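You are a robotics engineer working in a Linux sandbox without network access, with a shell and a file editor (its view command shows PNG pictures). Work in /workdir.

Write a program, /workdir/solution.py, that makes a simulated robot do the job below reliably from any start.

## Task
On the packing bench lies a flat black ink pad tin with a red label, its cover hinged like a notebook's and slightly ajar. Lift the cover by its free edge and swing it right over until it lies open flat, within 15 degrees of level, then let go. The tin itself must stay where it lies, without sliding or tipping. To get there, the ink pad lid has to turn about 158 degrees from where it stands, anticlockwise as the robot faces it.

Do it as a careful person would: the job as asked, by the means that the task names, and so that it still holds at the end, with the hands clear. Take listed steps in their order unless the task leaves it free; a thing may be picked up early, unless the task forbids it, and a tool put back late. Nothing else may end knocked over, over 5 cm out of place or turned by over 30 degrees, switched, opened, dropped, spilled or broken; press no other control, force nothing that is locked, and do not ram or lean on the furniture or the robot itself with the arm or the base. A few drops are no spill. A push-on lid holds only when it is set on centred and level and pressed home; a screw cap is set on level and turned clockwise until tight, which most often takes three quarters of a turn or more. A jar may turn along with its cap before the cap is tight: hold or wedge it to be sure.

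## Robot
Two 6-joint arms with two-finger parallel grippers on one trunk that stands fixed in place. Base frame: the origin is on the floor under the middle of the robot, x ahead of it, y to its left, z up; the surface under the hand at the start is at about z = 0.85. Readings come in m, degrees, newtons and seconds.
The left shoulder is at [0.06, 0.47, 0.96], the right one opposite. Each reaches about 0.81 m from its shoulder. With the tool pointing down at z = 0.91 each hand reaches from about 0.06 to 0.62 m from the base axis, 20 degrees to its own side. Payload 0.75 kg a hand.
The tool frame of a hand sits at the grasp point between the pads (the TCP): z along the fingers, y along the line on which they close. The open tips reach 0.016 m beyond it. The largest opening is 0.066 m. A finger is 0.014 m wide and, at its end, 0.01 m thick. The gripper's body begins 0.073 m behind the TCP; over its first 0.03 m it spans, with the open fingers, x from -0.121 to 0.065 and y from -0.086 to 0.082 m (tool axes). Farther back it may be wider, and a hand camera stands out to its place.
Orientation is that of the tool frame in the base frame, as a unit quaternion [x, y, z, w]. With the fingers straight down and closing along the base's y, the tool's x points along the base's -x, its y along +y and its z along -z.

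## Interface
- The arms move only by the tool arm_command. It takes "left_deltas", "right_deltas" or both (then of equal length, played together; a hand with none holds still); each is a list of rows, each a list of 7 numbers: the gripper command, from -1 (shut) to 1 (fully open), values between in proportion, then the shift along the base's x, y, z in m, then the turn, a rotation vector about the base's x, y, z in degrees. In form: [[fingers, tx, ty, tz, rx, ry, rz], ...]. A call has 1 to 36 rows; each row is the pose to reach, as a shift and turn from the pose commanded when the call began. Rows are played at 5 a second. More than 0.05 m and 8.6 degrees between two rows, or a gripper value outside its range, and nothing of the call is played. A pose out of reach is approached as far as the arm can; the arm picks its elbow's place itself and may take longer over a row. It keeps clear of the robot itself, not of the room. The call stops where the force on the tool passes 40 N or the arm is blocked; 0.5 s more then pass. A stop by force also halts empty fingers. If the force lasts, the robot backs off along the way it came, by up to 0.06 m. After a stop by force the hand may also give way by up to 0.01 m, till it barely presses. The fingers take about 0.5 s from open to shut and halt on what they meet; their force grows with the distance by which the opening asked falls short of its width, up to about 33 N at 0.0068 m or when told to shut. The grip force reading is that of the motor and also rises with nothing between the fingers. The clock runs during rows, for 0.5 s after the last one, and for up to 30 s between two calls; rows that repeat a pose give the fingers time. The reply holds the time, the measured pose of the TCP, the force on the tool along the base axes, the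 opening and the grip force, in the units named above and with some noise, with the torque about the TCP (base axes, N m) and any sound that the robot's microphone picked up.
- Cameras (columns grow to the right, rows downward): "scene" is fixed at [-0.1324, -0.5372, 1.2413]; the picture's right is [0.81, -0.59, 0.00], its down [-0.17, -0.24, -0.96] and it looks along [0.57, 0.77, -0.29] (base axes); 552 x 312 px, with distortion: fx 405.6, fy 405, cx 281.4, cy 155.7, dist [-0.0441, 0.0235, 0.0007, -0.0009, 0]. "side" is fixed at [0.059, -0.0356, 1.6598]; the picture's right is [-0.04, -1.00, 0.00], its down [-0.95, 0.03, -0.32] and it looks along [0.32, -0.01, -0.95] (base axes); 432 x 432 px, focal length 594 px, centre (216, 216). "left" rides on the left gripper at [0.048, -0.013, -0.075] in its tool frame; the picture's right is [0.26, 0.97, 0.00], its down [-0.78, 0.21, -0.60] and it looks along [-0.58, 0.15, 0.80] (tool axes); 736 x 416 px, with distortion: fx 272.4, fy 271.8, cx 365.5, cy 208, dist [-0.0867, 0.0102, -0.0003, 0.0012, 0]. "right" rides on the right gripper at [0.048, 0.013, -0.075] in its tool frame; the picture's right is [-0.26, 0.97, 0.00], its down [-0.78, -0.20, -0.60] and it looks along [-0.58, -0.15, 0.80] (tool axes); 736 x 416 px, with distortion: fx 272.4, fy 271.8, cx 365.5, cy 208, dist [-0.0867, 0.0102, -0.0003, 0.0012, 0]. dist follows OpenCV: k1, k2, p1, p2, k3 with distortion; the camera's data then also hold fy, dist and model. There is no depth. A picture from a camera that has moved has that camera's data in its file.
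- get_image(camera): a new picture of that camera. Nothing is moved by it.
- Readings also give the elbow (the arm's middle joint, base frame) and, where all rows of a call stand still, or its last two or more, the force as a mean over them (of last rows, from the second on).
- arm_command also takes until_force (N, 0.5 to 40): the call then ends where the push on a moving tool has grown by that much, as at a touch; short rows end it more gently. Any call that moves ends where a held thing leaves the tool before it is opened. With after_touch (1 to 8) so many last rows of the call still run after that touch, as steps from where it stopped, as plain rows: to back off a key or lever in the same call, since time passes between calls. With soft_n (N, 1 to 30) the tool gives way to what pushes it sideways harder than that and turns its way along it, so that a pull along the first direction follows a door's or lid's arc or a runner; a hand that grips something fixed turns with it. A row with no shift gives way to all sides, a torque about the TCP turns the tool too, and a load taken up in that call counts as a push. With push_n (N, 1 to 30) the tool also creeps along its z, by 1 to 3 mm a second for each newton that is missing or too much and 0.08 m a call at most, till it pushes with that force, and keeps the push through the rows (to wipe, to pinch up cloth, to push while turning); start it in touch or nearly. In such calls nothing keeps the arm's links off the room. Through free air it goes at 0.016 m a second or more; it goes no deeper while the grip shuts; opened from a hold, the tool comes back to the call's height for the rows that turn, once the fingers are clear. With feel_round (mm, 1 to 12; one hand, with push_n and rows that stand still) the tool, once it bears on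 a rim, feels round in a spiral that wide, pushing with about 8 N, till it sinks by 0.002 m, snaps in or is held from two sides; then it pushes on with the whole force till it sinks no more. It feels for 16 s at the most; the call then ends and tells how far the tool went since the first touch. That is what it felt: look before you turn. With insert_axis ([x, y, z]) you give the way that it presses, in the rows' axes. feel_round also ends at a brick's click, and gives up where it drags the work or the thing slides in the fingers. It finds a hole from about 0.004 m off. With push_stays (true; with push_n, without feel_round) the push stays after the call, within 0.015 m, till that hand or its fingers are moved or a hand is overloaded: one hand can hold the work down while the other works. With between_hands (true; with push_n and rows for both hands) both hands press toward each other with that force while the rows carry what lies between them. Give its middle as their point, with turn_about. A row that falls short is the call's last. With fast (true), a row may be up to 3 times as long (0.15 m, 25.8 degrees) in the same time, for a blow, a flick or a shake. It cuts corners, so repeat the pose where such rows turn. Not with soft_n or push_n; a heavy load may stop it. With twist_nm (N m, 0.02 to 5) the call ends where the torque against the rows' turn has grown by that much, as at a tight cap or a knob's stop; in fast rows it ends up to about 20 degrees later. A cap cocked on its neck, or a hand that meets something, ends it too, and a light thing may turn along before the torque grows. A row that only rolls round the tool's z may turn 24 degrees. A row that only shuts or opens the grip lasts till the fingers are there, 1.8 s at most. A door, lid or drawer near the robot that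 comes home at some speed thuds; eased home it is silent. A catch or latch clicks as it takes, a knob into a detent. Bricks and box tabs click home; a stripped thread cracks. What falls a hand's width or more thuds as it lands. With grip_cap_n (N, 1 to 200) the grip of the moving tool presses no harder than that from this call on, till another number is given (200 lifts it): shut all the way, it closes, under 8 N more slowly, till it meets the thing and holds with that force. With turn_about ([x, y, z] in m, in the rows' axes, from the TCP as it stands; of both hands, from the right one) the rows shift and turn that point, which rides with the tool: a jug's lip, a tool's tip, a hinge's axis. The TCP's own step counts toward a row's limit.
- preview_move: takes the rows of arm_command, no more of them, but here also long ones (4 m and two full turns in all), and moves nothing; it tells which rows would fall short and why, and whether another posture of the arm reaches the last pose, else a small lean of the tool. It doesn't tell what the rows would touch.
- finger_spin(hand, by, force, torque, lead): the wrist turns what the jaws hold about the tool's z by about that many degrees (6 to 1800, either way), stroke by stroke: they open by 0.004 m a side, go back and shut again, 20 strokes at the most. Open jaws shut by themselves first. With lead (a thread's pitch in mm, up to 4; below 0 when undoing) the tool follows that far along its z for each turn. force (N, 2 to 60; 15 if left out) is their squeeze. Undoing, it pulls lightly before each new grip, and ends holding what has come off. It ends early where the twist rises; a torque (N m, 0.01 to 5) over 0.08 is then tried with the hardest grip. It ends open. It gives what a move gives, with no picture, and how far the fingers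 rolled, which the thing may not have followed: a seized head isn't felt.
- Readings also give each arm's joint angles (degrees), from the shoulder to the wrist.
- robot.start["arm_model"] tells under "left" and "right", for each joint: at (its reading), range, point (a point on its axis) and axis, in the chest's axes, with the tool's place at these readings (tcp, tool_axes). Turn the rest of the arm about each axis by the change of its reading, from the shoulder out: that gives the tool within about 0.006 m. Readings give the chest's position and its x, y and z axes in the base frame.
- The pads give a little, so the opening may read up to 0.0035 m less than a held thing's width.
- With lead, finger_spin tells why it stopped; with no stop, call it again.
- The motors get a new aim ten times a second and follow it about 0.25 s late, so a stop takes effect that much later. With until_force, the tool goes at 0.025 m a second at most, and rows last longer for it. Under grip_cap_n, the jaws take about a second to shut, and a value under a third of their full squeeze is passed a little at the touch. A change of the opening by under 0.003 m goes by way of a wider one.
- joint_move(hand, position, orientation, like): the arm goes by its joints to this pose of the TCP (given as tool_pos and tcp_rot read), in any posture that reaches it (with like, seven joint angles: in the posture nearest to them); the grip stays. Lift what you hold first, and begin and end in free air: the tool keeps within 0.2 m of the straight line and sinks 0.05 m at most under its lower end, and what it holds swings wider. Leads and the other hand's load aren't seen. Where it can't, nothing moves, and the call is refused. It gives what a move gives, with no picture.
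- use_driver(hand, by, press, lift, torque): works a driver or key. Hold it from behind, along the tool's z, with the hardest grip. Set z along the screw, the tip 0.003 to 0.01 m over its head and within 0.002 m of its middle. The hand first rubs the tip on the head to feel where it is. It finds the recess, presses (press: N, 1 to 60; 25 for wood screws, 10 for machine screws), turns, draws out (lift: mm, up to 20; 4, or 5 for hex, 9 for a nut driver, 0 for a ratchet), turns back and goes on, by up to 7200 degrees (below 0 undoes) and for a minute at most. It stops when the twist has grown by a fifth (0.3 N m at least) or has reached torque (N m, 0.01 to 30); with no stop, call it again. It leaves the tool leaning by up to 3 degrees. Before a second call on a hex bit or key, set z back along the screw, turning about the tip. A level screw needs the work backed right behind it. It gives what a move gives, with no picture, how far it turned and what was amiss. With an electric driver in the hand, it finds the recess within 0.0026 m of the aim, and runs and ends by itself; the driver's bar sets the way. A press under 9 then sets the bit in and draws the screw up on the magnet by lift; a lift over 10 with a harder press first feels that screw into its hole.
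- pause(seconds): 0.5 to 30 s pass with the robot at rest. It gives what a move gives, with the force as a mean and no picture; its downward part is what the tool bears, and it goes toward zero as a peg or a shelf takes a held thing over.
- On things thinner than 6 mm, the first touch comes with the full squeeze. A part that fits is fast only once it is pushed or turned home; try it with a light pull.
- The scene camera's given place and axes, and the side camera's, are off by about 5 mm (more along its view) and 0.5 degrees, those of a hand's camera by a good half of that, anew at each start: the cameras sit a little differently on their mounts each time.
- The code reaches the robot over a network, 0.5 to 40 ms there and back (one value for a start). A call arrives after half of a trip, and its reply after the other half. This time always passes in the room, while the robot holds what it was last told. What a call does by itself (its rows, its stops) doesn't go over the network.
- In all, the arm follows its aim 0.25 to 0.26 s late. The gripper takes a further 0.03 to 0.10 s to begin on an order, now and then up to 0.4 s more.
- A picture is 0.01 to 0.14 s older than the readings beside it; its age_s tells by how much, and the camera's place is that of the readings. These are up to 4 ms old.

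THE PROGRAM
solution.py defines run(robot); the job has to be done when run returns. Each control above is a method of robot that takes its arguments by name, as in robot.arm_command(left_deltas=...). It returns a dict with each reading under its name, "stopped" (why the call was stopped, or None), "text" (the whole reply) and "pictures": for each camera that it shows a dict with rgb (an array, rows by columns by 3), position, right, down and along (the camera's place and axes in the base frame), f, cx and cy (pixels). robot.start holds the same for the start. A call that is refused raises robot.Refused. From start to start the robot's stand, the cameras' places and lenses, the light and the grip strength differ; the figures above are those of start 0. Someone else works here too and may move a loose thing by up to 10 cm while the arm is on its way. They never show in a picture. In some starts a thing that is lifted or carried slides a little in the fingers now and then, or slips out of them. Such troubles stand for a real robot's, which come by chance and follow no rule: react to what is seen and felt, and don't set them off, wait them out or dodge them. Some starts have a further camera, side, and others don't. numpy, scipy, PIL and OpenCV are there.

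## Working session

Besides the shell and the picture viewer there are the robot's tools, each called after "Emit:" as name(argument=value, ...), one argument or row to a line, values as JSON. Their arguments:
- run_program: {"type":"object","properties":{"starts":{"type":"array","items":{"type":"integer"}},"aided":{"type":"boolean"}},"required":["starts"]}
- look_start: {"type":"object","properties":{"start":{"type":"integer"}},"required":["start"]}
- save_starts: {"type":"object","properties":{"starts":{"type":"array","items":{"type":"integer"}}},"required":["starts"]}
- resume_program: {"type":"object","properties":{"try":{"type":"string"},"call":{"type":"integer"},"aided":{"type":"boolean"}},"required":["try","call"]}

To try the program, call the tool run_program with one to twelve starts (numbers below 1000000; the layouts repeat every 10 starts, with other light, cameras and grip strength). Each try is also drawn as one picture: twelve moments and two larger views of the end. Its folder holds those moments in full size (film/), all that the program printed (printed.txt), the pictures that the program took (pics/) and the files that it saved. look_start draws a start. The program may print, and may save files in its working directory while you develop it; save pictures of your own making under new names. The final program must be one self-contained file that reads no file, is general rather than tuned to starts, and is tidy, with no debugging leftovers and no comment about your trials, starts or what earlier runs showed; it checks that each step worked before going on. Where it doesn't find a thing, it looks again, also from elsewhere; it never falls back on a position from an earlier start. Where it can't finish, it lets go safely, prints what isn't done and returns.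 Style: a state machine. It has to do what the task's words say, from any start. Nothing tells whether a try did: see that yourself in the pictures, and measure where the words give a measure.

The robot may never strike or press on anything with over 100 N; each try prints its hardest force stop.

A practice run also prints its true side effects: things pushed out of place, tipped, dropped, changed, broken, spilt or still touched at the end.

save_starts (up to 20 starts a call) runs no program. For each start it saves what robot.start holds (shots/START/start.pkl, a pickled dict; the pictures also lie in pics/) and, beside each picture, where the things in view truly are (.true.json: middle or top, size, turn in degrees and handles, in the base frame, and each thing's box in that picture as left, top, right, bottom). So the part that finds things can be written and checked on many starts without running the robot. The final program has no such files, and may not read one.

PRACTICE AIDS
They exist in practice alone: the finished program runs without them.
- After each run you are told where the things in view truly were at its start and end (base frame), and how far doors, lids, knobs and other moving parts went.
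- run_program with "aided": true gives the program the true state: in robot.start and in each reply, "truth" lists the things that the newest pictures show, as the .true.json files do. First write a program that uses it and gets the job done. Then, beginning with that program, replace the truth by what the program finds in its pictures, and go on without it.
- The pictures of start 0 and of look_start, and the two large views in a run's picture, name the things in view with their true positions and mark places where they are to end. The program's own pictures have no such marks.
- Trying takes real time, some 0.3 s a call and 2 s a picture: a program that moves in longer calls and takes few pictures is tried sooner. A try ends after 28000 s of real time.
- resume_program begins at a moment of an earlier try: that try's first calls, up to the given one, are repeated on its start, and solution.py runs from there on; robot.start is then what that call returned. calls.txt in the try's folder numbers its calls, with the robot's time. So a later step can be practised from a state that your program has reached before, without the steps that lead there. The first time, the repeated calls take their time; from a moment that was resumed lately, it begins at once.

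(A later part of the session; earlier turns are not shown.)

Emit:
run_program(
  starts=[100,211,322,433,544,655,766,877,988,1099,23410,734521],
)

```text
start 100: the program ran to its end; ended at 60 s after 52 calls; force stops 0; side effects: none; picture: runs/017_start100/film.png
truly, at the start (base frame, m): ink pad lid middle [0.36, -0.098, 0.877], turned to 17.4 degrees (shut 0.0, open 175.0); red ink pad middle [0.36, -0.098, 0.857], turned 0.0 degrees; scale power switch middle [0.489, -0.362, 0.872], turned to -9.0 degrees (shut -9.0, open 9.0); pink tampon box middle [0.57, 0.0, 0.9], turned -99.0 degrees; pink tampon box middle [0.555, 0.16, 0.9], turned -87.0 degrees; bench scale tare button middle [0.489, -0.475, 0.869], slid to -0.0 (shut 0.0, open 0.002); bench scale middle [0.575, -0.42, 0.859], turned -90.0 degrees; blue liner pack middle [0.71, -0.04, 0.891], turned -86.0 degrees
truly, at the end (base frame, m): ink pad lid middle [0.36, -0.023, 0.861], turned to 170.2 degrees (shut 0.0, open 175.0); red ink pad middle [0.36, -0.097, 0.857], turned 0.0 degrees; pink tampon box middle [0.57, 0.0, 0.9], turned -99.0 degrees; scale power switch middle [0.489, -0.362, 0.872], turned to -9.0 degrees (shut -9.0, open 9.0); pink tampon box middle [0.555, 0.16, 0.9], turned -87.0 degrees; yellow pad pack middle [0.64, 0.32, 0.904], turned -76.0 degrees; blue liner pack middle [0.71, -0.04, 0.891], turned -86.0 degrees; bench scale middle [0.575, -0.42, 0.859], turned -90.0 degrees
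truly, parts that move: ink pad lid turns from 0 (shut) to 175 (open) degrees: 17.4 at the start, 17.4 to 170.2 on the way, 170.2 at the end; scale power switch turns from -9 (shut) to 9 (open) degrees: -9 at the start, -9 to -9 on the way, -9 at the end; bench scale tare button slides from 0 (shut) to 2 (open) mm: -0 at the start, -0 to -0 on the way, -0 at the end
Done: the cover lies open, 10 degrees from level.

start 211: the program ran to its end; ended at 58 s after 52 calls; force stops 0; side effects: none; picture: runs/017_start211/film.png
truly, at the start (base frame, m): ink pad lid middle [0.36, 0.002, 0.877], turned to 17.4 degrees (shut 0.0, open 175.0); red ink pad middle [0.36, 0.002, 0.857], turned 0.0 degrees; pink tampon box middle [0.555, 0.26, 0.9], turned -87.0 degrees; pink tampon box middle [0.57, 0.1, 0.9], turned -99.0 degrees; scale power switch middle [0.489, -0.262, 0.872], turned to -9.0 degrees (shut -9.0, open 9.0); yellow pad pack middle [0.69, 0.24, 0.904], turned -95.0 degrees; blue liner pack middle [0.71, 0.06, 0.891], turned -86.0 degrees; yellow pad pack middle [0.64, 0.42, 0.904], turned -76.0 degrees; bench scale middle [0.575, -0.32, 0.859], turned -90.0 degrees
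truly, at the end (base frame, m): ink pad lid middle [0.36, 0.077, 0.861], turned to 170.5 degrees (shut 0.0, open 175.0); red ink pad middle [0.36, 0.002, 0.857], turned 0.0 degrees; pink tampon box middle [0.57, 0.1, 0.9], turned -99.0 degrees; scale power switch middle [0.489, -0.262, 0.872], turned to -9.0 degrees (shut -9.0, open 9.0); pink tampon box middle [0.555, 0.26, 0.9], turned -87.0 degrees; yellow pad pack middle [0.64, 0.42, 0.904], turned -76.0 degrees; blue liner pack middle [0.71, 0.06, 0.891], turned -86.0 degrees; bench scale middle [0.575, -0.32, 0.859], turned -90.0 degrees
truly, parts that move: ink pad lid turns from 0 (shut) to 175 (open) degrees: 17.4 at the start, 17.4 to 170.5 on the way, 170.5 at the end; scale power switch turns from -9 (shut) to 9 (open) degrees: -9 at the start, -9 to -9 on the way, -9 at the end
Done: the cover lies open, 8 degrees from level.

start 322: the program ran to its end; ended at 58 s after 52 calls; force stops 0; side effects: none; picture: runs/017_start322/film.png
truly, at the start (base frame, m): ink pad lid middle [0.36, -0.048, 0.877], turned to 17.4 degrees (shut 0.0, open 175.0); red ink pad middle [0.36, -0.048, 0.857], turned 0.0 degrees; pink tampon box middle [0.555, 0.21, 0.9], turned -87.0 degrees; pink tampon box middle [0.57, 0.05, 0.9], turned -99.0 degrees; scale power switch middle [0.489, -0.312, 0.872], turned to -9.0 degrees (shut -9.0, open 9.0); bench scale tare button middle [0.489, -0.425, 0.869], slid to -0.0 (shut 0.0, open 0.002); yellow pad pack middle [0.69, 0.19, 0.904], turned -95.0 degrees; bench scale middle [0.575, -0.37, 0.859], turned -90.0 degrees; yellow pad pack middle [0.64, 0.37, 0.904], turned -76.0 degrees; blue liner pack middle [0.71, 0.01, 0.891], turned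 -86.0 degrees
truly, at the end (base frame, m): ink pad lid middle [0.36, 0.028, 0.862], turned to 168.7 degrees (shut 0.0, open 175.0); red ink pad middle [0.36, -0.047, 0.857], turned 0.0 degrees; pink tampon box middle [0.57, 0.05, 0.9], turned -99.0 degrees; scale power switch middle [0.489, -0.312, 0.872], turned to -9.0 degrees (shut -9.0, open 9.0); pink tampon box middle [0.555, 0.21, 0.9], turned -87.0 degrees; yellow pad pack middle [0.64, 0.37, 0.904], turned -76.0 degrees; blue liner pack middle [0.71, 0.01, 0.891], turned -86.0 degrees; bench scale middle [0.575, -0.37, 0.859], turned -90.0 degrees
truly, parts that move: ink pad lid turns from 0 (shut) to 175 (open) degrees: 17.4 at the start, 17.4 to 168.7 on the way, 168.7 at the end; scale power switch turns from -9 (shut) to 9 (open) degrees: -9 at the start, -9 to -9 on the way, -9 at the end; bench scale tare button slides from 0 (shut) to 2 (open) mm: -0 at the start, -0 to -0 on the way, -0 at the end
Done: the cover lies open, 10 degrees from level.

start 433: the program ran to its end; ended at 62 s after 54 calls; force stops 0; side effects: none; picture: runs/017_start433/film.png
truly, at the start (base frame, m): ink pad lid middle [0.36, -0.098, 0.877], turned to 17.4 degrees (shut 0.0, open 175.0); red ink pad middle [0.36, -0.098, 0.857], turned 0.0 degrees; scale power switch middle [0.489, -0.362, 0.872], turned to -9.0 degrees (shut -9.0, open 9.0); pink tampon box middle [0.57, 0.0, 0.9], turned -99.0 degrees; pink tampon box middle [0.555, 0.16, 0.9], turned -87.0 degrees; bench scale middle [0.575, -0.42, 0.859], turned -90.0 degrees; yellow pad pack middle [0.69, 0.14, 0.904], turned -95.0 degrees; blue liner pack middle [0.71, -0.04, 0.891], turned -86.0 degrees
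truly, at the end (base frame, m): ink pad lid middle [0.36, -0.023, 0.862], turned to 170.0 degrees (shut 0.0, open 175.0); red ink pad middle [0.361, -0.098, 0.857], turned 0.0 degrees; pink tampon box middle [0.57, 0.0, 0.9], turned -99.0 degrees; scale power switch middle [0.489, -0.362, 0.872], turned to -9.0 degrees (shut -9.0, open 9.0); pink tampon box middle [0.555, 0.16, 0.9], turned -87.0 degrees; yellow pad pack middle [0.64, 0.32, 0.904], turned -76.0 degrees; blue liner pack middle [0.71, -0.04, 0.891], turned -86.0 degrees; bench scale middle [0.575, -0.42, 0.859], turned -90.0 degrees
truly, parts that move: ink pad lid turns from 0 (shut) to 175 (open) degrees: 17.4 at the start, 17.4 to 170 on the way, 170 at the end; scale power switch turns from -9 (shut) to 9 (open) degrees: -9 at the start, -9 to -9 on the way, -9 at the end
Done: the cover lies open, 9 degrees from level.

start 544: the program ran to its end; ended at 58 s after 52 calls; force stops 0; side effects: none; picture: runs/017_start544/film.png
truly, at the start (base frame, m): ink pad lid middle [0.36, 0.002, 0.877], turned to 17.4 degrees (shut 0.0, open 175.0); red ink pad middle [0.36, 0.002, 0.857], turned 0.0 degrees; scale power switch middle [0.489, -0.262, 0.872], turned to -9.0 degrees (shut -9.0, open 9.0); pink tampon box middle [0.555, 0.26, 0.9], turned -87.0 degrees; pink tampon box middle [0.57, 0.1, 0.9], turned -99.0 degrees; bench scale middle [0.575, -0.32, 0.859], turned -90.0 degrees; yellow pad pack middle [0.69, 0.24, 0.904], turned -95.0 degrees; blue liner pack middle [0.71, 0.06, 0.891], turned -86.0 degrees; yellow pad pack middle [0.64, 0.42, 0.904], turned -76.0 degrees
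truly, at the end (base frame, m): ink pad lid middle [0.36, 0.077, 0.861], turned to 171.2 degrees (shut 0.0, open 175.0); red ink pad middle [0.36, 0.003, 0.857], turned 0.0 degrees; pink tampon box middle [0.57, 0.1, 0.9], turned -99.0 degrees; scale power switch middle [0.489, -0.262, 0.872], turned to -9.0 degrees (shut -9.0, open 9.0); pink tampon box middle [0.555, 0.26, 0.9], turned -87.0 degrees; yellow pad pack middle [0.64, 0.42, 0.904], turned -76.0 degrees; blue liner pack middle [0.71, 0.06, 0.891], turned -86.0 degrees; bench scale middle [0.575, -0.32, 0.859], turned -90.0 degrees
truly, parts that move: ink pad lid turns from 0 (shut) to 175 (open) degrees: 17.4 at the start, 17.4 to 171.2 on the way, 171.2 at the end; scale power switch turns from -9 (shut) to 9 (open) degrees: -9 at the start, -9 to -9 on the way, -9 at the end
Done: the cover lies open, 8 degrees from level.

start 655: the program ran to its end; ended at 68 s after 53 calls; force stops 0; side effects: none; picture: runs/017_start655/film.png
truly, at the start (base frame, m): ink pad lid middle [0.36, -0.048, 0.877], turned to 17.4 degrees (shut 0.0, open 175.0); red ink pad middle [0.36, -0.048, 0.857], turned 0.0 degrees; scale power switch middle [0.489, -0.312, 0.872], turned to -9.0 degrees (shut -9.0, open 9.0); pink tampon box middle [0.57, 0.05, 0.9], turned -99.0 degrees; pink tampon box middle [0.555, 0.21, 0.9], turned -87.0 degrees; bench scale middle [0.575, -0.37, 0.859], turned -90.0 degrees; blue liner pack middle [0.71, 0.01, 0.891], turned -86.0 degrees
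truly, at the end (base frame, m): ink pad lid middle [0.361, 0.027, 0.861], turned to 170.7 degrees (shut 0.0, open 175.0); red ink pad middle [0.36, -0.048, 0.857], turned 0.0 degrees; pink tampon box middle [0.57, 0.05, 0.9], turned -99.0 degrees; scale power switch middle [0.489, -0.312, 0.872], turned to -9.0 degrees (shut -9.0, open 9.0); pink tampon box middle [0.555, 0.21, 0.9], turned -87.0 degrees; yellow pad pack middle [0.64, 0.37, 0.904], turned -76.0 degrees; blue liner pack middle [0.71, 0.01, 0.891], turned -86.0 degrees; bench scale middle [0.575, -0.37, 0.859], turned -90.0 degrees
truly, parts that move: ink pad lid turns from 0 (shut) to 175 (open) degrees: 17.4 at the start, 17.4 to 170.7 on the way, 170.7 at the end; scale power switch turns from -9 (shut) to 9 (open) degrees: -9 at the start, -9 to -9 on the way, -9 at the end
Done: the cover lies open, 8 degrees from level.

start 766: the program ran to its end; ended at 59 s after 53 calls; force stops 0; side effects: none; picture: runs/017_start766/film.png
truly, at the start (base frame, m): ink pad lid middle [0.36, -0.098, 0.877], turned to 17.4 degrees (shut 0.0, open 175.0); red ink pad middle [0.36, -0.098, 0.857], turned 0.0 degrees; pink tampon box middle [0.555, 0.16, 0.9], turned -87.0 degrees; pink tampon box middle [0.57, 0.0, 0.9], turned -99.0 degrees; scale power switch middle [0.489, -0.362, 0.872], turned to -9.0 degrees (shut -9.0, open 9.0); yellow pad pack middle [0.69, 0.14, 0.904], turned -95.0 degrees; yellow pad pack middle [0.64, 0.32, 0.904], turned -76.0 degrees; bench scale middle [0.575, -0.42, 0.859], turned -90.0 degrees; blue liner pack middle [0.71, -0.04, 0.891], turned -86.0 degrees
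truly, at the end (base frame, m): ink pad lid middle [0.36, -0.023, 0.862], turned to 169.1 degrees (shut 0.0, open 175.0); red ink pad middle [0.36, -0.098, 0.857], turned 0.0 degrees; pink tampon box middle [0.57, 0.0, 0.9], turned -99.0 degrees; scale power switch middle [0.489, -0.362, 0.872], turned to -9.0 degrees (shut -9.0, open 9.0); pink tampon box middle [0.555, 0.16, 0.9], turned -87.0 degrees; yellow pad pack middle [0.64, 0.32, 0.904], turned -76.0 degrees; blue liner pack middle [0.71, -0.04, 0.891], turned -86.0 degrees; bench scale middle [0.575, -0.42, 0.859], turned -90.0 degrees
truly, parts that move: ink pad lid turns from 0 (shut) to 175 (open) degrees: 17.4 at the start, 17.4 to 169.1 on the way, 169.1 at the end; scale power switch turns from -9 (shut) to 9 (open) degrees: -9 at the start, -9 to -9 on the way, -9 at the end
Done: the cover lies open, 11 degrees from level.

start 877: the program ran to its end; ended at 58 s after 52 calls; force stops 0; side effects: none; picture: runs/017_start877/film.png
truly, at the start (base frame, m): ink pad lid middle [0.36, 0.002, 0.877], turned to 17.4 degrees (shut 0.0, open 175.0); red ink pad middle [0.36, 0.002, 0.857], turned 0.0 degrees; pink tampon box middle [0.555, 0.26, 0.9], turned -87.0 degrees; pink tampon box middle [0.57, 0.1, 0.9], turned -99.0 degrees; scale power switch middle [0.489, -0.262, 0.872], turned to -9.0 degrees (shut -9.0, open 9.0); yellow pad pack middle [0.69, 0.24, 0.904], turned -95.0 degrees; yellow pad pack middle [0.64, 0.42, 0.904], turned -76.0 degrees; blue liner pack middle [0.71, 0.06, 0.891], turned -86.0 degrees; bench scale tare button middle [0.489, -0.375, 0.869], slid to -0.0 (shut 0.0, open 0.002); bench scale middle [0.575, -0.32, 0.859], turned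 -90.0 degrees
truly, at the end (base frame, m): ink pad lid middle [0.36, 0.077, 0.862], turned to 168.7 degrees (shut 0.0, open 175.0); red ink pad middle [0.36, 0.002, 0.857], turned 0.0 degrees; pink tampon box middle [0.57, 0.1, 0.9], turned -99.0 degrees; scale power switch middle [0.489, -0.262, 0.872], turned to -9.0 degrees (shut -9.0, open 9.0); pink tampon box middle [0.555, 0.26, 0.9], turned -87.0 degrees; yellow pad pack middle [0.64, 0.42, 0.904], turned -76.0 degrees; blue liner pack middle [0.71, 0.06, 0.891], turned -86.0 degrees; bench scale middle [0.575, -0.32, 0.859], turned -90.0 degrees
truly, parts that move: ink pad lid turns from 0 (shut) to 175 (open) degrees: 17.4 at the start, 17.4 to 168.7 on the way, 168.7 at the end; scale power switch turns from -9 (shut) to 9 (open) degrees: -9 at the start, -9 to -9 on the way, -9 at the end; bench scale tare button slides from 0 (shut) to 2 (open) mm: -0 at the start, -0 to -0 on the way, -0 at the end
Done: the cover lies open, 11 degrees from level.

start 988: the program ran to its end; ended at 57 s after 52 calls; force stops 0; side effects: none; picture: runs/017_start988/film.png
truly, at the start (base frame, m): ink pad lid middle [0.36, -0.048, 0.877], turned to 17.4 degrees (shut 0.0, open 175.0); red ink pad middle [0.36, -0.048, 0.857], turned 0.0 degrees; pink tampon box middle [0.57, 0.05, 0.9], turned -99.0 degrees; pink tampon box middle [0.555, 0.21, 0.9], turned -87.0 degrees; scale power switch middle [0.489, -0.312, 0.872], turned to -9.0 degrees (shut -9.0, open 9.0); bench scale middle [0.575, -0.37, 0.859], turned -90.0 degrees; yellow pad pack middle [0.69, 0.19, 0.904], turned -95.0 degrees; blue liner pack middle [0.71, 0.01, 0.891], turned -86.0 degrees; yellow pad pack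 middle [0.64, 0.37, 0.904], turned -76.0 degrees
truly, at the end (base frame, m): ink pad lid middle [0.361, 0.028, 0.861], turned to 171.0 degrees (shut 0.0, open 175.0); red ink pad middle [0.36, -0.047, 0.857], turned 0.0 degrees; pink tampon box middle [0.57, 0.05, 0.9], turned -99.0 degrees; scale power switch middle [0.489, -0.312, 0.872], turned to -9.0 degrees (shut -9.0, open 9.0); pink tampon box middle [0.555, 0.21, 0.9], turned -87.0 degrees; yellow pad pack middle [0.64, 0.37, 0.904], turned -76.0 degrees; blue liner pack middle [0.71, 0.01, 0.891], turned -86.0 degrees; bench scale middle [0.575, -0.37, 0.859], turned -90.0 degrees
truly, parts that move: ink pad lid turns from 0 (shut) to 175 (open) degrees: 17.4 at the start, 17.4 to 171 on the way, 171 at the end; scale power switch turns from -9 (shut) to 9 (open) degrees: -9 at the start, -9 to -9 on the way, -9 at the end
Done: the cover lies open, 8 degrees from level.

start 1099: the program ran to its end; ended at 57 s after 52 calls; force stops 0; side effects: none; picture: runs/017_start1099/film.png
truly, at the start (base frame, m): ink pad lid middle [0.36, -0.098, 0.877], turned to 17.4 degrees (shut 0.0, open 175.0); red ink pad middle [0.36, -0.098, 0.857], turned 0.0 degrees; pink tampon box middle [0.555, 0.16, 0.9], turned -87.0 degrees; pink tampon box middle [0.57, 0.0, 0.9], turned -99.0 degrees; scale power switch middle [0.489, -0.362, 0.872], turned to -9.0 degrees (shut -9.0, open 9.0); yellow pad pack middle [0.69, 0.14, 0.904], turned -95.0 degrees; yellow pad pack middle [0.64, 0.32, 0.904], turned -76.0 degrees; bench scale tare button middle [0.489, -0.475, 0.869], slid to -0.0 (shut 0.0, open 0.002); blue liner pack middle [0.71, -0.04, 0.891], turned -86.0 degrees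; bench scale middle [0.575, -0.42, 0.859], turned -90.0 degrees
truly, at the end (base frame, m): ink pad lid middle [0.361, -0.023, 0.862], turned to 168.8 degrees (shut 0.0, open 175.0); red ink pad middle [0.36, -0.098, 0.857], turned 0.0 degrees; pink tampon box middle [0.57, 0.0, 0.9], turned -99.0 degrees; scale power switch middle [0.489, -0.362, 0.872], turned to -9.0 degrees (shut -9.0, open 9.0); pink tampon box middle [0.555, 0.16, 0.9], turned -87.0 degrees; yellow pad pack middle [0.64, 0.32, 0.904], turned -76.0 degrees; blue liner pack middle [0.71, -0.04, 0.891], turned -86.0 degrees; bench scale middle [0.575, -0.42, 0.859], turned -90.0 degrees
truly, parts that move: ink pad lid turns from 0 (shut) to 175 (open) degrees: 17.4 at the start, 17.4 to 168.8 on the way, 168.8 at the end; scale power switch turns from -9 (shut) to 9 (open) degrees: -9 at the start, -9 to -9 on the way, -9 at the end; bench scale tare button slides from 0 (shut) to 2 (open) mm: -0 at the start, -0 to -0 on the way, -0 at the end
Done: the cover lies open, 10 degrees from level.

start 23410: the program ran to its end; ended at 60 s after 52 calls; force stops 0; side effects: none; picture: runs/017_start23410/film.png
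truly, at the start (base frame, m): ink pad lid middle [0.36, -0.098, 0.877], turned to 17.4 degrees (shut 0.0, open 175.0); red ink pad middle [0.36, -0.098, 0.857], turned 0.0 degrees; scale power switch middle [0.489, -0.362, 0.872], turned to -9.0 degrees (shut -9.0, open 9.0); pink tampon box middle [0.57, 0.0, 0.9], turned -99.0 degrees; pink tampon box middle [0.555, 0.16, 0.9], turned -87.0 degrees; bench scale middle [0.575, -0.42, 0.859], turned -90.0 degrees; blue liner pack middle [0.71, -0.04, 0.891], turned -86.0 degrees; yellow pad pack middle [0.69, 0.14, 0.904], turned -95.0 degrees
truly, at the end (base frame, m): ink pad lid middle [0.36, -0.022, 0.861], turned to 170.5 degrees (shut 0.0, open 175.0); red ink pad middle [0.359, -0.097, 0.857], turned 0.0 degrees; pink tampon box middle [0.57, 0.0, 0.9], turned -99.0 degrees; scale power switch middle [0.489, -0.362, 0.872], turned to -9.0 degrees (shut -9.0, open 9.0); pink tampon box middle [0.555, 0.16, 0.9], turned -87.0 degrees; yellow pad pack middle [0.64, 0.32, 0.904], turned -76.0 degrees; blue liner pack middle [0.71, -0.04, 0.891], turned -86.0 degrees; bench scale middle [0.575, -0.42, 0.859], turned -90.0 degrees
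truly, parts that move: ink pad lid turns from 0 (shut) to 175 (open) degrees: 17.4 at the start, 17.4 to 170.5 on the way, 170.5 at the end; scale power switch turns from -9 (shut) to 9 (open) degrees: -9 at the start, -9 to -9 on the way, -9 at the end
Done: the cover lies open, 9 degrees from level.

start 734521: the program ran to its end; ended at 57 s after 52 calls; force stops 0; side effects: none; picture: runs/017_start734521/film.png
truly, at the start (base frame, m): ink pad lid middle [0.36, 0.002, 0.877], turned to 17.4 degrees (shut 0.0, open 175.0); pink tampon box middle [0.555, 0.26, 0.9], turned -87.0 degrees; red ink pad middle [0.36, 0.002, 0.857], turned 0.0 degrees; scale power switch middle [0.489, -0.262, 0.872], turned to -9.0 degrees (shut -9.0, open 9.0); pink tampon box middle [0.57, 0.1, 0.9], turned -99.0 degrees; yellow pad pack middle [0.64, 0.42, 0.904], turned -76.0 degrees; yellow pad pack middle [0.69, 0.24, 0.904], turned -95.0 degrees; bench scale tare button middle [0.489, -0.375, 0.869], slid to -0.0 (shut 0.0, open 0.002); bench scale middle [0.575, -0.32, 0.859], turned -90.0 degrees; blue liner pack middle [0.71, 0.06, 0.891], turned -86.0 degrees
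truly, at the end (base frame, m): ink pad lid middle [0.36, 0.077, 0.862], turned to 170.1 degrees (shut 0.0, open 175.0); red ink pad middle [0.36, 0.003, 0.857], turned 0.0 degrees; pink tampon box middle [0.57, 0.1, 0.9], turned -99.0 degrees; scale power switch middle [0.489, -0.262, 0.872], turned to -9.0 degrees (shut -9.0, open 9.0); pink tampon box middle [0.555, 0.26, 0.9], turned -87.0 degrees; yellow pad pack middle [0.64, 0.42, 0.904], turned -76.0 degrees; blue liner pack middle [0.71, 0.06, 0.891], turned -86.0 degrees; bench scale middle [0.575, -0.32, 0.859], turned -90.0 degrees
truly, parts that move: ink pad lid turns from 0 (shut) to 175 (open) degrees: 17.4 at the start, 17.4 to 170.1 on the way, 170.1 at the end; scale power switch turns from -9 (shut) to 9 (open) degrees: -9 at the start, -9 to -9 on the way, -9 at the end; bench scale tare button slides from 0 (shut) to 2 (open) mm: -0 at the start, -0 to -0 on the way, -0 at the end
Done: the cover lies open, 9 degrees from level.
```

View /workdir/runs/017_start877/film.png

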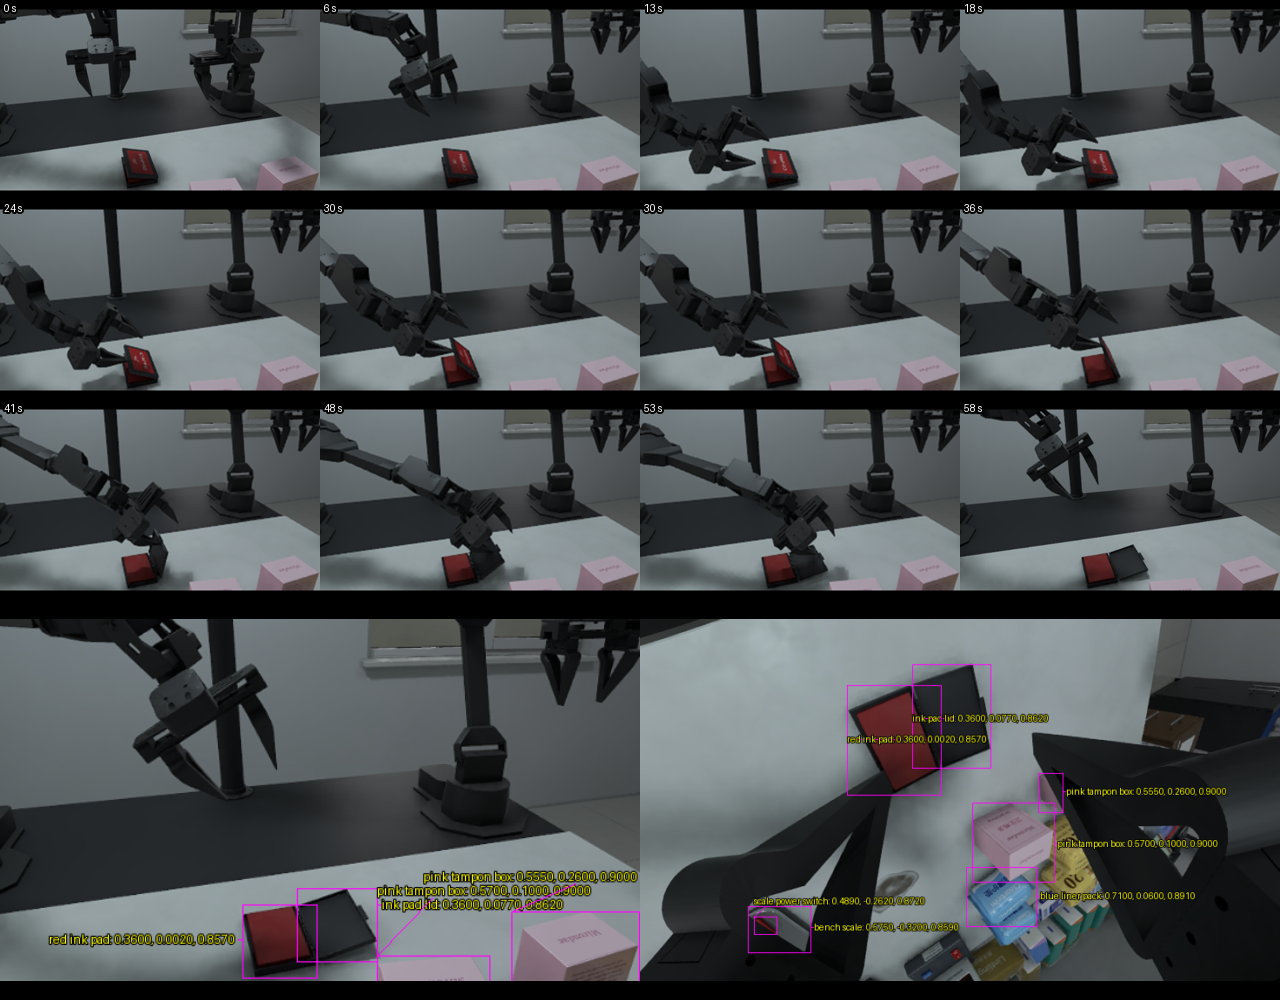

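Emit:
run_program(
  starts=[1203,3314,4425,5536,6647,8758,9869,12340,45671,234562,612347,999998],
)

```text
start 1203: the program ran to its end; ended at 59 s after 53 calls; force stops 0; side effects: none; picture: runs/018_start1203/film.png
truly, at the start (base frame, m): ink pad lid middle [0.36, -0.098, 0.877], turned to 17.4 degrees (shut 0.0, open 175.0); red ink pad middle [0.36, -0.098, 0.857], turned 0.0 degrees; pink tampon box middle [0.555, 0.16, 0.9], turned -87.0 degrees; scale power switch middle [0.489, -0.362, 0.872], turned to -9.0 degrees (shut -9.0, open 9.0); pink tampon box middle [0.57, 0.0, 0.9], turned -99.0 degrees; bench scale tare button middle [0.489, -0.475, 0.869], slid to -0.0 (shut 0.0, open 0.002); bench scale middle [0.575, -0.42, 0.859], turned -90.0 degrees; yellow pad pack middle [0.69, 0.14, 0.904], turned -95.0 degrees; yellow pad pack middle [0.64, 0.32, 0.904], turned -76.0 degrees; blue liner pack middle [0.71, -0.04, 0.891], turned -86.0 degrees
truly, at the end (base frame, m): ink pad lid middle [0.36, -0.023, 0.862], turned to 169.0 degrees (shut 0.0, open 175.0); red ink pad middle [0.36, -0.098, 0.857], turned 0.0 degrees; pink tampon box middle [0.57, 0.0, 0.9], turned -99.0 degrees; scale power switch middle [0.489, -0.362, 0.872], turned to -9.0 degrees (shut -9.0, open 9.0); pink tampon box middle [0.555, 0.16, 0.9], turned -87.0 degrees; yellow pad pack middle [0.64, 0.32, 0.904], turned -76.0 degrees; blue liner pack middle [0.71, -0.04, 0.891], turned -86.0 degrees; bench scale tare button middle [0.489, -0.475, 0.869], slid to -0.0 (shut 0.0, open 0.002); bench scale middle [0.575, -0.42, 0.859], turned -90.0 degrees
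truly, parts that move: ink pad lid turns from 0 (shut) to 175 (open) degrees: 17.4 at the start, 17.4 to 169 on the way, 169 at the end; scale power switch turns from -9 (shut) to 9 (open) degrees: -9 at the start, -9 to -9 on the way, -9 at the end; bench scale tare button slides from 0 (shut) to 2 (open) mm: -0 at the start, -0 to -0 on the way, -0 at the end
Done: the cover lies open, 10 degrees from level.

start 3314: the program ran to its end; ended at 60 s after 53 calls; force stops 0; side effects: none; picture: runs/018_start3314/film.png
truly, at the start (base frame, m): ink pad lid middle [0.36, 0.002, 0.877], turned to 17.4 degrees (shut 0.0, open 175.0); red ink pad middle [0.36, 0.002, 0.857], turned 0.0 degrees; scale power switch middle [0.489, -0.262, 0.872], turned to -9.0 degrees (shut -9.0, open 9.0); pink tampon box middle [0.57, 0.1, 0.9], turned -99.0 degrees; pink tampon box middle [0.555, 0.26, 0.9], turned -87.0 degrees; bench scale middle [0.575, -0.32, 0.859], turned -90.0 degrees; blue liner pack middle [0.71, 0.06, 0.891], turned -86.0 degrees
truly, at the end (base frame, m): ink pad lid middle [0.361, 0.078, 0.863], turned to 168.3 degrees (shut 0.0, open 175.0); red ink pad middle [0.361, 0.004, 0.857], turned 0.0 degrees; pink tampon box middle [0.57, 0.1, 0.9], turned -99.0 degrees; scale power switch middle [0.489, -0.262, 0.872], turned to -9.0 degrees (shut -9.0, open 9.0); pink tampon box middle [0.555, 0.26, 0.9], turned -87.0 degrees; yellow pad pack middle [0.64, 0.42, 0.904], turned -76.0 degrees; blue liner pack middle [0.71, 0.06, 0.891], turned -86.0 degrees; bench scale middle [0.575, -0.32, 0.859], turned -90.0 degrees
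truly, parts that move: ink pad lid turns from 0 (shut) to 175 (open) degrees: 17.4 at the start, 17.4 to 168.3 on the way, 168.3 at the end; scale power switch turns from -9 (shut) to 9 (open) degrees: -9 at the start, -9 to -9 on the way, -9 at the end
Done: the cover lies open, 11 degrees from level.

start 4425: the program ran to its end; ended at 61 s after 53 calls; force stops 0; side effects: none; picture: runs/018_start4425/film.png
truly, at the start (base frame, m): ink pad lid middle [0.36, -0.048, 0.877], turned to 17.4 degrees (shut 0.0, open 175.0); red ink pad middle [0.36, -0.048, 0.857], turned 0.0 degrees; pink tampon box middle [0.555, 0.21, 0.9], turned -87.0 degrees; pink tampon box middle [0.57, 0.05, 0.9], turned -99.0 degrees; scale power switch middle [0.489, -0.312, 0.872], turned to -9.0 degrees (shut -9.0, open 9.0); yellow pad pack middle [0.69, 0.19, 0.904], turned -95.0 degrees; bench scale middle [0.575, -0.37, 0.859], turned -90.0 degrees; yellow pad pack middle [0.64, 0.37, 0.904], turned -76.0 degrees
truly, at the end (base frame, m): ink pad lid middle [0.361, 0.028, 0.862], turned to 170.1 degrees (shut 0.0, open 175.0); red ink pad middle [0.361, -0.047, 0.857], turned 0.0 degrees; pink tampon box middle [0.57, 0.05, 0.9], turned -99.0 degrees; scale power switch middle [0.489, -0.312, 0.872], turned to -9.0 degrees (shut -9.0, open 9.0); pink tampon box middle [0.555, 0.21, 0.9], turned -87.0 degrees; yellow pad pack middle [0.64, 0.37, 0.904], turned -76.0 degrees; blue liner pack middle [0.71, 0.01, 0.891], turned -86.0 degrees; bench scale middle [0.575, -0.37, 0.859], turned -90.0 degrees
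truly, parts that move: ink pad lid turns from 0 (shut) to 175 (open) degrees: 17.4 at the start, 17.4 to 170.1 on the way, 170.1 at the end; scale power switch turns from -9 (shut) to 9 (open) degrees: -9 at the start, -9 to -9 on the way, -9 at the end
Done: the cover lies open, 9 degrees from level.

start 5536: the program ran to its end; ended at 59 s after 53 calls; force stops 0; side effects: none; picture: runs/018_start5536/film.png
truly, at the start (base frame, m): ink pad lid middle [0.36, -0.098, 0.877], turned to 17.4 degrees (shut 0.0, open 175.0); red ink pad middle [0.36, -0.098, 0.857], turned 0.0 degrees; pink tampon box middle [0.555, 0.16, 0.9], turned -87.0 degrees; pink tampon box middle [0.57, 0.0, 0.9], turned -99.0 degrees; scale power switch middle [0.489, -0.362, 0.872], turned to -9.0 degrees (shut -9.0, open 9.0); yellow pad pack middle [0.69, 0.14, 0.904], turned -95.0 degrees; bench scale middle [0.575, -0.42, 0.859], turned -90.0 degrees; yellow pad pack middle [0.64, 0.32, 0.904], turned -76.0 degrees; blue liner pack middle [0.71, -0.04, 0.891], turned -86.0 degrees
truly, at the end (base frame, m): ink pad lid middle [0.361, -0.023, 0.862], turned to 168.9 degrees (shut 0.0, open 175.0); red ink pad middle [0.36, -0.097, 0.857], turned 0.0 degrees; pink tampon box middle [0.57, 0.0, 0.9], turned -99.0 degrees; scale power switch middle [0.489, -0.362, 0.872], turned to -9.0 degrees (shut -9.0, open 9.0); pink tampon box middle [0.555, 0.16, 0.9], turned -87.0 degrees; yellow pad pack middle [0.64, 0.32, 0.904], turned -76.0 degrees; blue liner pack middle [0.71, -0.04, 0.891], turned -86.0 degrees; bench scale middle [0.575, -0.42, 0.859], turned -90.0 degrees
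truly, parts that move: ink pad lid turns from 0 (shut) to 175 (open) degrees: 17.4 at the start, 17.4 to 168.9 on the way, 168.9 at the end; scale power switch turns from -9 (shut) to 9 (open) degrees: -9 at the start, -9 to -9 on the way, -9 at the end
Done: the cover lies open, 10 degrees from level.

start 6647: the program ran to its end; ended at 59 s after 52 calls; force stops 0; side effects: none; picture: runs/018_start6647/film.png
truly, at the start (base frame, m): ink pad lid middle [0.36, 0.002, 0.877], turned to 17.4 degrees (shut 0.0, open 175.0); red ink pad middle [0.36, 0.002, 0.857], turned 0.0 degrees; scale power switch middle [0.489, -0.262, 0.872], turned to -9.0 degrees (shut -9.0, open 9.0); pink tampon box middle [0.555, 0.26, 0.9], turned -87.0 degrees; pink tampon box middle [0.57, 0.1, 0.9], turned -99.0 degrees; bench scale tare button middle [0.489, -0.375, 0.869], slid to -0.0 (shut 0.0, open 0.002); bench scale middle [0.575, -0.32, 0.859], turned -90.0 degrees; blue liner pack middle [0.71, 0.06, 0.891], turned -86.0 degrees
truly, at the end (base frame, m): ink pad lid middle [0.361, 0.077, 0.862], turned to 169.2 degrees (shut 0.0, open 175.0); red ink pad middle [0.361, 0.002, 0.857], turned 0.0 degrees; pink tampon box middle [0.57, 0.1, 0.9], turned -99.0 degrees; scale power switch middle [0.489, -0.262, 0.872], turned to -9.0 degrees (shut -9.0, open 9.0); pink tampon box middle [0.555, 0.26, 0.9], turned -87.0 degrees; yellow pad pack middle [0.64, 0.42, 0.904], turned -76.0 degrees; blue liner pack middle [0.71, 0.06, 0.891], turned -86.0 degrees; bench scale tare button middle [0.489, -0.375, 0.869], slid to -0.0 (shut 0.0, open 0.002); bench scale middle [0.575, -0.32, 0.859], turned -90.0 degrees
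truly, parts that move: ink pad lid turns from 0 (shut) to 175 (open) degrees: 17.4 at the start, 17.4 to 169.2 on the way, 169.2 at the end; scale power switch turns from -9 (shut) to 9 (open) degrees: -9 at the start, -9 to -9 on the way, -9 at the end; bench scale tare button slides from 0 (shut) to 2 (open) mm: -0 at the start, -0 to -0 on the way, -0 at the end
Done: the cover lies open, 10 degrees from level.

start 8758: the program ran to its end; ended at 60 s after 53 calls; force stops 0; side effects: none; picture: runs/018_start8758/film.png
truly, at the start (base frame, m): ink pad lid middle [0.36, -0.048, 0.877], turned to 17.4 degrees (shut 0.0, open 175.0); red ink pad middle [0.36, -0.048, 0.857], turned 0.0 degrees; pink tampon box middle [0.555, 0.21, 0.9], turned -87.0 degrees; pink tampon box middle [0.57, 0.05, 0.9], turned -99.0 degrees; scale power switch middle [0.489, -0.312, 0.872], turned to -9.0 degrees (shut -9.0, open 9.0); yellow pad pack middle [0.69, 0.19, 0.904], turned -95.0 degrees; yellow pad pack middle [0.64, 0.37, 0.904], turned -76.0 degrees; blue liner pack middle [0.71, 0.01, 0.891], turned -86.0 degrees
truly, at the end (base frame, m): ink pad lid middle [0.36, 0.027, 0.862], turned to 170.1 degrees (shut 0.0, open 175.0); red ink pad middle [0.36, -0.048, 0.857], turned 0.0 degrees; pink tampon box middle [0.57, 0.05, 0.9], turned -99.0 degrees; scale power switch middle [0.489, -0.312, 0.872], turned to -9.0 degrees (shut -9.0, open 9.0); pink tampon box middle [0.555, 0.21, 0.9], turned -87.0 degrees; yellow pad pack middle [0.64, 0.37, 0.904], turned -76.0 degrees; blue liner pack middle [0.71, 0.01, 0.891], turned -86.0 degrees; bench scale middle [0.575, -0.37, 0.859], turned -90.0 degrees
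truly, parts that move: ink pad lid turns from 0 (shut) to 175 (open) degrees: 17.4 at the start, 17.4 to 170.1 on the way, 170.1 at the end; scale power switch turns from -9 (shut) to 9 (open) degrees: -9 at the start, -9 to -9 on the way, -9 at the end
Done: the cover lies open, 9 degrees from level.

start 9869: the program ran to its end; ended at 60 s after 53 calls; force stops 0; side effects: none; picture: runs/018_start9869/film.png
truly, at the start (base frame, m): ink pad lid middle [0.36, -0.098, 0.877], turned to 17.4 degrees (shut 0.0, open 175.0); red ink pad middle [0.36, -0.098, 0.857], turned 0.0 degrees; pink tampon box middle [0.555, 0.16, 0.9], turned -87.0 degrees; pink tampon box middle [0.57, 0.0, 0.9], turned -99.0 degrees; scale power switch middle [0.489, -0.362, 0.872], turned to -9.0 degrees (shut -9.0, open 9.0); yellow pad pack middle [0.69, 0.14, 0.904], turned -95.0 degrees; yellow pad pack middle [0.64, 0.32, 0.904], turned -76.0 degrees; bench scale middle [0.575, -0.42, 0.859], turned -90.0 degrees; blue liner pack middle [0.71, -0.04, 0.891], turned -86.0 degrees
truly, at the end (base frame, m): ink pad lid middle [0.359, -0.023, 0.862], turned to 170.0 degrees (shut 0.0, open 175.0); red ink pad middle [0.36, -0.098, 0.857], turned 0.0 degrees; pink tampon box middle [0.57, 0.0, 0.9], turned -99.0 degrees; scale power switch middle [0.489, -0.362, 0.872], turned to -9.0 degrees (shut -9.0, open 9.0); pink tampon box middle [0.555, 0.16, 0.9], turned -87.0 degrees; yellow pad pack middle [0.64, 0.32, 0.904], turned -76.0 degrees; blue liner pack middle [0.71, -0.04, 0.891], turned -86.0 degrees; bench scale middle [0.575, -0.42, 0.859], turned -90.0 degrees
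truly, parts that move: ink pad lid turns from 0 (shut) to 175 (open) degrees: 17.4 at the start, 17.4 to 170 on the way, 170 at the end; scale power switch turns from -9 (shut) to 9 (open) degrees: -9 at the start, -9 to -9 on the way, -9 at the end
Done: the cover lies open, 9 degrees from level.

start 12340: the program ran to its end; ended at 61 s after 54 calls; force stops 0; side effects: none; picture: runs/018_start12340/film.png
truly, at the start (base frame, m): ink pad lid middle [0.36, -0.098, 0.877], turned to 17.4 degrees (shut 0.0, open 175.0); red ink pad middle [0.36, -0.098, 0.857], turned 0.0 degrees; pink tampon box middle [0.57, 0.0, 0.9], turned -99.0 degrees; pink tampon box middle [0.555, 0.16, 0.9], turned -87.0 degrees; scale power switch middle [0.489, -0.362, 0.872], turned to -9.0 degrees (shut -9.0, open 9.0); yellow pad pack middle [0.69, 0.14, 0.904], turned -95.0 degrees; bench scale middle [0.575, -0.42, 0.859], turned -90.0 degrees
truly, at the end (base frame, m): ink pad lid middle [0.36, -0.024, 0.86], turned to 172.2 degrees (shut 0.0, open 175.0); red ink pad middle [0.36, -0.099, 0.857], turned 0.0 degrees; pink tampon box middle [0.57, 0.0, 0.9], turned -99.0 degrees; scale power switch middle [0.489, -0.362, 0.872], turned to -9.0 degrees (shut -9.0, open 9.0); pink tampon box middle [0.555, 0.16, 0.9], turned -87.0 degrees; yellow pad pack middle [0.64, 0.32, 0.904], turned -76.0 degrees; blue liner pack middle [0.71, -0.04, 0.891], turned -86.0 degrees; bench scale middle [0.575, -0.42, 0.859], turned -90.0 degrees
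truly, parts that move: ink pad lid turns from 0 (shut) to 175 (open) degrees: 17.4 at the start, 17.4 to 172.2 on the way, 172.2 at the end; scale power switch turns from -9 (shut) to 9 (open) degrees: -9 at the start, -9 to -9 on the way, -9 at the end
Done: the cover lies open, 8 degrees from level.

start 45671: the program ran to its end; ended at 61 s after 53 calls; force stops 0; side effects: none; picture: runs/018_start45671/film.png
truly, at the start (base frame, m): ink pad lid middle [0.36, 0.002, 0.877], turned to 17.4 degrees (shut 0.0, open 175.0); red ink pad middle [0.36, 0.002, 0.857], turned 0.0 degrees; scale power switch middle [0.489, -0.262, 0.872], turned to -9.0 degrees (shut -9.0, open 9.0); pink tampon box middle [0.555, 0.26, 0.9], turned -87.0 degrees; pink tampon box middle [0.57, 0.1, 0.9], turned -99.0 degrees; bench scale tare button middle [0.489, -0.375, 0.869], slid to -0.0 (shut 0.0, open 0.002); bench scale middle [0.575, -0.32, 0.859], turned -90.0 degrees; yellow pad pack middle [0.69, 0.24, 0.904], turned -95.0 degrees
truly, at the end (base frame, m): ink pad lid middle [0.36, 0.077, 0.862], turned to 168.9 degrees (shut 0.0, open 175.0); red ink pad middle [0.36, 0.003, 0.857], turned 0.0 degrees; pink tampon box middle [0.57, 0.1, 0.9], turned -99.0 degrees; scale power switch middle [0.489, -0.262, 0.872], turned to -9.0 degrees (shut -9.0, open 9.0); pink tampon box middle [0.555, 0.26, 0.9], turned -87.0 degrees; yellow pad pack middle [0.64, 0.42, 0.904], turned -76.0 degrees; blue liner pack middle [0.71, 0.06, 0.891], turned -86.0 degrees; bench scale middle [0.575, -0.32, 0.859], turned -90.0 degrees
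truly, parts that move: ink pad lid turns from 0 (shut) to 175 (open) degrees: 17.4 at the start, 17.4 to 168.9 on the way, 168.9 at the end; scale power switch turns from -9 (shut) to 9 (open) degrees: -9 at the start, -9 to -9 on the way, -9 at the end; bench scale tare button slides from 0 (shut) to 2 (open) mm: -0 at the start, -0 to -0 on the way, -0 at the end
Done: the cover lies open, 10 degrees from level.

start 234562: the program ran to its end; ended at 60 s after 53 calls; force stops 0; side effects: none; picture: runs/018_start234562/film.png
truly, at the start (base frame, m): ink pad lid middle [0.36, -0.048, 0.877], turned to 17.4 degrees (shut 0.0, open 175.0); red ink pad middle [0.36, -0.048, 0.857], turned 0.0 degrees; scale power switch middle [0.489, -0.312, 0.872], turned to -9.0 degrees (shut -9.0, open 9.0); pink tampon box middle [0.555, 0.21, 0.9], turned -87.0 degrees; pink tampon box middle [0.57, 0.05, 0.9], turned -99.0 degrees
truly, at the end (base frame, m): ink pad lid middle [0.361, 0.027, 0.862], turned to 169.8 degrees (shut 0.0, open 175.0); red ink pad middle [0.36, -0.048, 0.857], turned 0.0 degrees; pink tampon box middle [0.57, 0.05, 0.9], turned -99.0 degrees; scale power switch middle [0.489, -0.312, 0.872], turned to -9.0 degrees (shut -9.0, open 9.0); pink tampon box middle [0.555, 0.21, 0.9], turned -87.0 degrees; yellow pad pack middle [0.64, 0.37, 0.904], turned -76.0 degrees; blue liner pack middle [0.71, 0.01, 0.891], turned -86.0 degrees; bench scale middle [0.575, -0.37, 0.859], turned -90.0 degrees
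truly, parts that move: ink pad lid turns from 0 (shut) to 175 (open) degrees: 17.4 at the start, 17.4 to 169.8 on the way, 169.8 at the end; scale power switch turns from -9 (shut) to 9 (open) degrees: -9 at the start, -9 to -9 on the way, -9 at the end
Done: the cover lies open, 9 degrees from level.

start 612347: the program ran to its end; ended at 61 s after 55 calls; force stops 0; side effects: none; picture: runs/018_start612347/film.png
truly, at the start (base frame, m): ink pad lid middle [0.36, 0.002, 0.877], turned to 17.4 degrees (shut 0.0, open 175.0); red ink pad middle [0.36, 0.002, 0.857], turned 0.0 degrees; scale power switch middle [0.489, -0.262, 0.872], turned to -9.0 degrees (shut -9.0, open 9.0); pink tampon box middle [0.555, 0.26, 0.9], turned -87.0 degrees; pink tampon box middle [0.57, 0.1, 0.9], turned -99.0 degrees; bench scale tare button middle [0.489, -0.375, 0.869], slid to -0.0 (shut 0.0, open 0.002); bench scale middle [0.575, -0.32, 0.859], turned -90.0 degrees; yellow pad pack middle [0.69, 0.24, 0.904], turned -95.0 degrees; yellow pad pack middle [0.64, 0.42, 0.904], turned -76.0 degrees
truly, at the end (base frame, m): ink pad lid middle [0.361, 0.078, 0.861], turned to 170.7 degrees (shut 0.0, open 175.0); red ink pad middle [0.36, 0.004, 0.857], turned 0.0 degrees; pink tampon box middle [0.57, 0.1, 0.9], turned -99.0 degrees; scale power switch middle [0.489, -0.262, 0.872], turned to -9.0 degrees (shut -9.0, open 9.0); pink tampon box middle [0.555, 0.26, 0.9], turned -87.0 degrees; yellow pad pack middle [0.64, 0.42, 0.904], turned -76.0 degrees; blue liner pack middle [0.71, 0.06, 0.891], turned -86.0 degrees; bench scale tare button middle [0.489, -0.375, 0.869], slid to -0.0 (shut 0.0, open 0.002); bench scale middle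 [0.575, -0.32, 0.859], turned -90.0 degrees
truly, parts that move: ink pad lid turns from 0 (shut) to 175 (open) degrees: 17.4 at the start, 17.4 to 170.7 on the way, 170.7 at the end; scale power switch turns from -9 (shut) to 9 (open) degrees: -9 at the start, -9 to -9 on the way, -9 at the end; bench scale tare button slides from 0 (shut) to 2 (open) mm: -0 at the start, -0 to -0 on the way, -0 at the end
Done: the cover lies open, 9 degrees from level.

start 999998: the program ran to its end; ended at 59 s after 54 calls; force stops 0; side effects: none; picture: runs/018_start999998/film.png
truly, at the start (base frame, m): ink pad lid middle [0.36, -0.048, 0.877], turned to 17.4 degrees (shut 0.0, open 175.0); red ink pad middle [0.36, -0.048, 0.857], turned 0.0 degrees; pink tampon box middle [0.555, 0.21, 0.9], turned -87.0 degrees; pink tampon box middle [0.57, 0.05, 0.9], turned -99.0 degrees; scale power switch middle [0.489, -0.312, 0.872], turned to -9.0 degrees (shut -9.0, open 9.0); yellow pad pack middle [0.69, 0.19, 0.904], turned -95.0 degrees; yellow pad pack middle [0.64, 0.37, 0.904], turned -76.0 degrees; bench scale middle [0.575, -0.37, 0.859], turned -90.0 degrees; blue liner pack middle [0.71, 0.01, 0.891], turned -86.0 degrees
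truly, at the end (base frame, m): ink pad lid middle [0.361, 0.027, 0.861], turned to 170.5 degrees (shut 0.0, open 175.0); red ink pad middle [0.36, -0.048, 0.857], turned 0.0 degrees; pink tampon box middle [0.57, 0.05, 0.9], turned -99.0 degrees; scale power switch middle [0.489, -0.312, 0.872], turned to -9.0 degrees (shut -9.0, open 9.0); pink tampon box middle [0.555, 0.21, 0.9], turned -87.0 degrees; yellow pad pack middle [0.64, 0.37, 0.904], turned -76.0 degrees; blue liner pack middle [0.71, 0.01, 0.891], turned -86.0 degrees; bench scale middle [0.575, -0.37, 0.859], turned -90.0 degrees
truly, parts that move: ink pad lid turns from 0 (shut) to 175 (open) degrees: 17.4 at the start, 17.4 to 170.5 on the way, 170.5 at the end; scale power switch turns from -9 (shut) to 9 (open) degrees: -9 at the start, -9 to -9 on the way, -9 at the end
Done: the cover lies open, 9 degrees from level.
```

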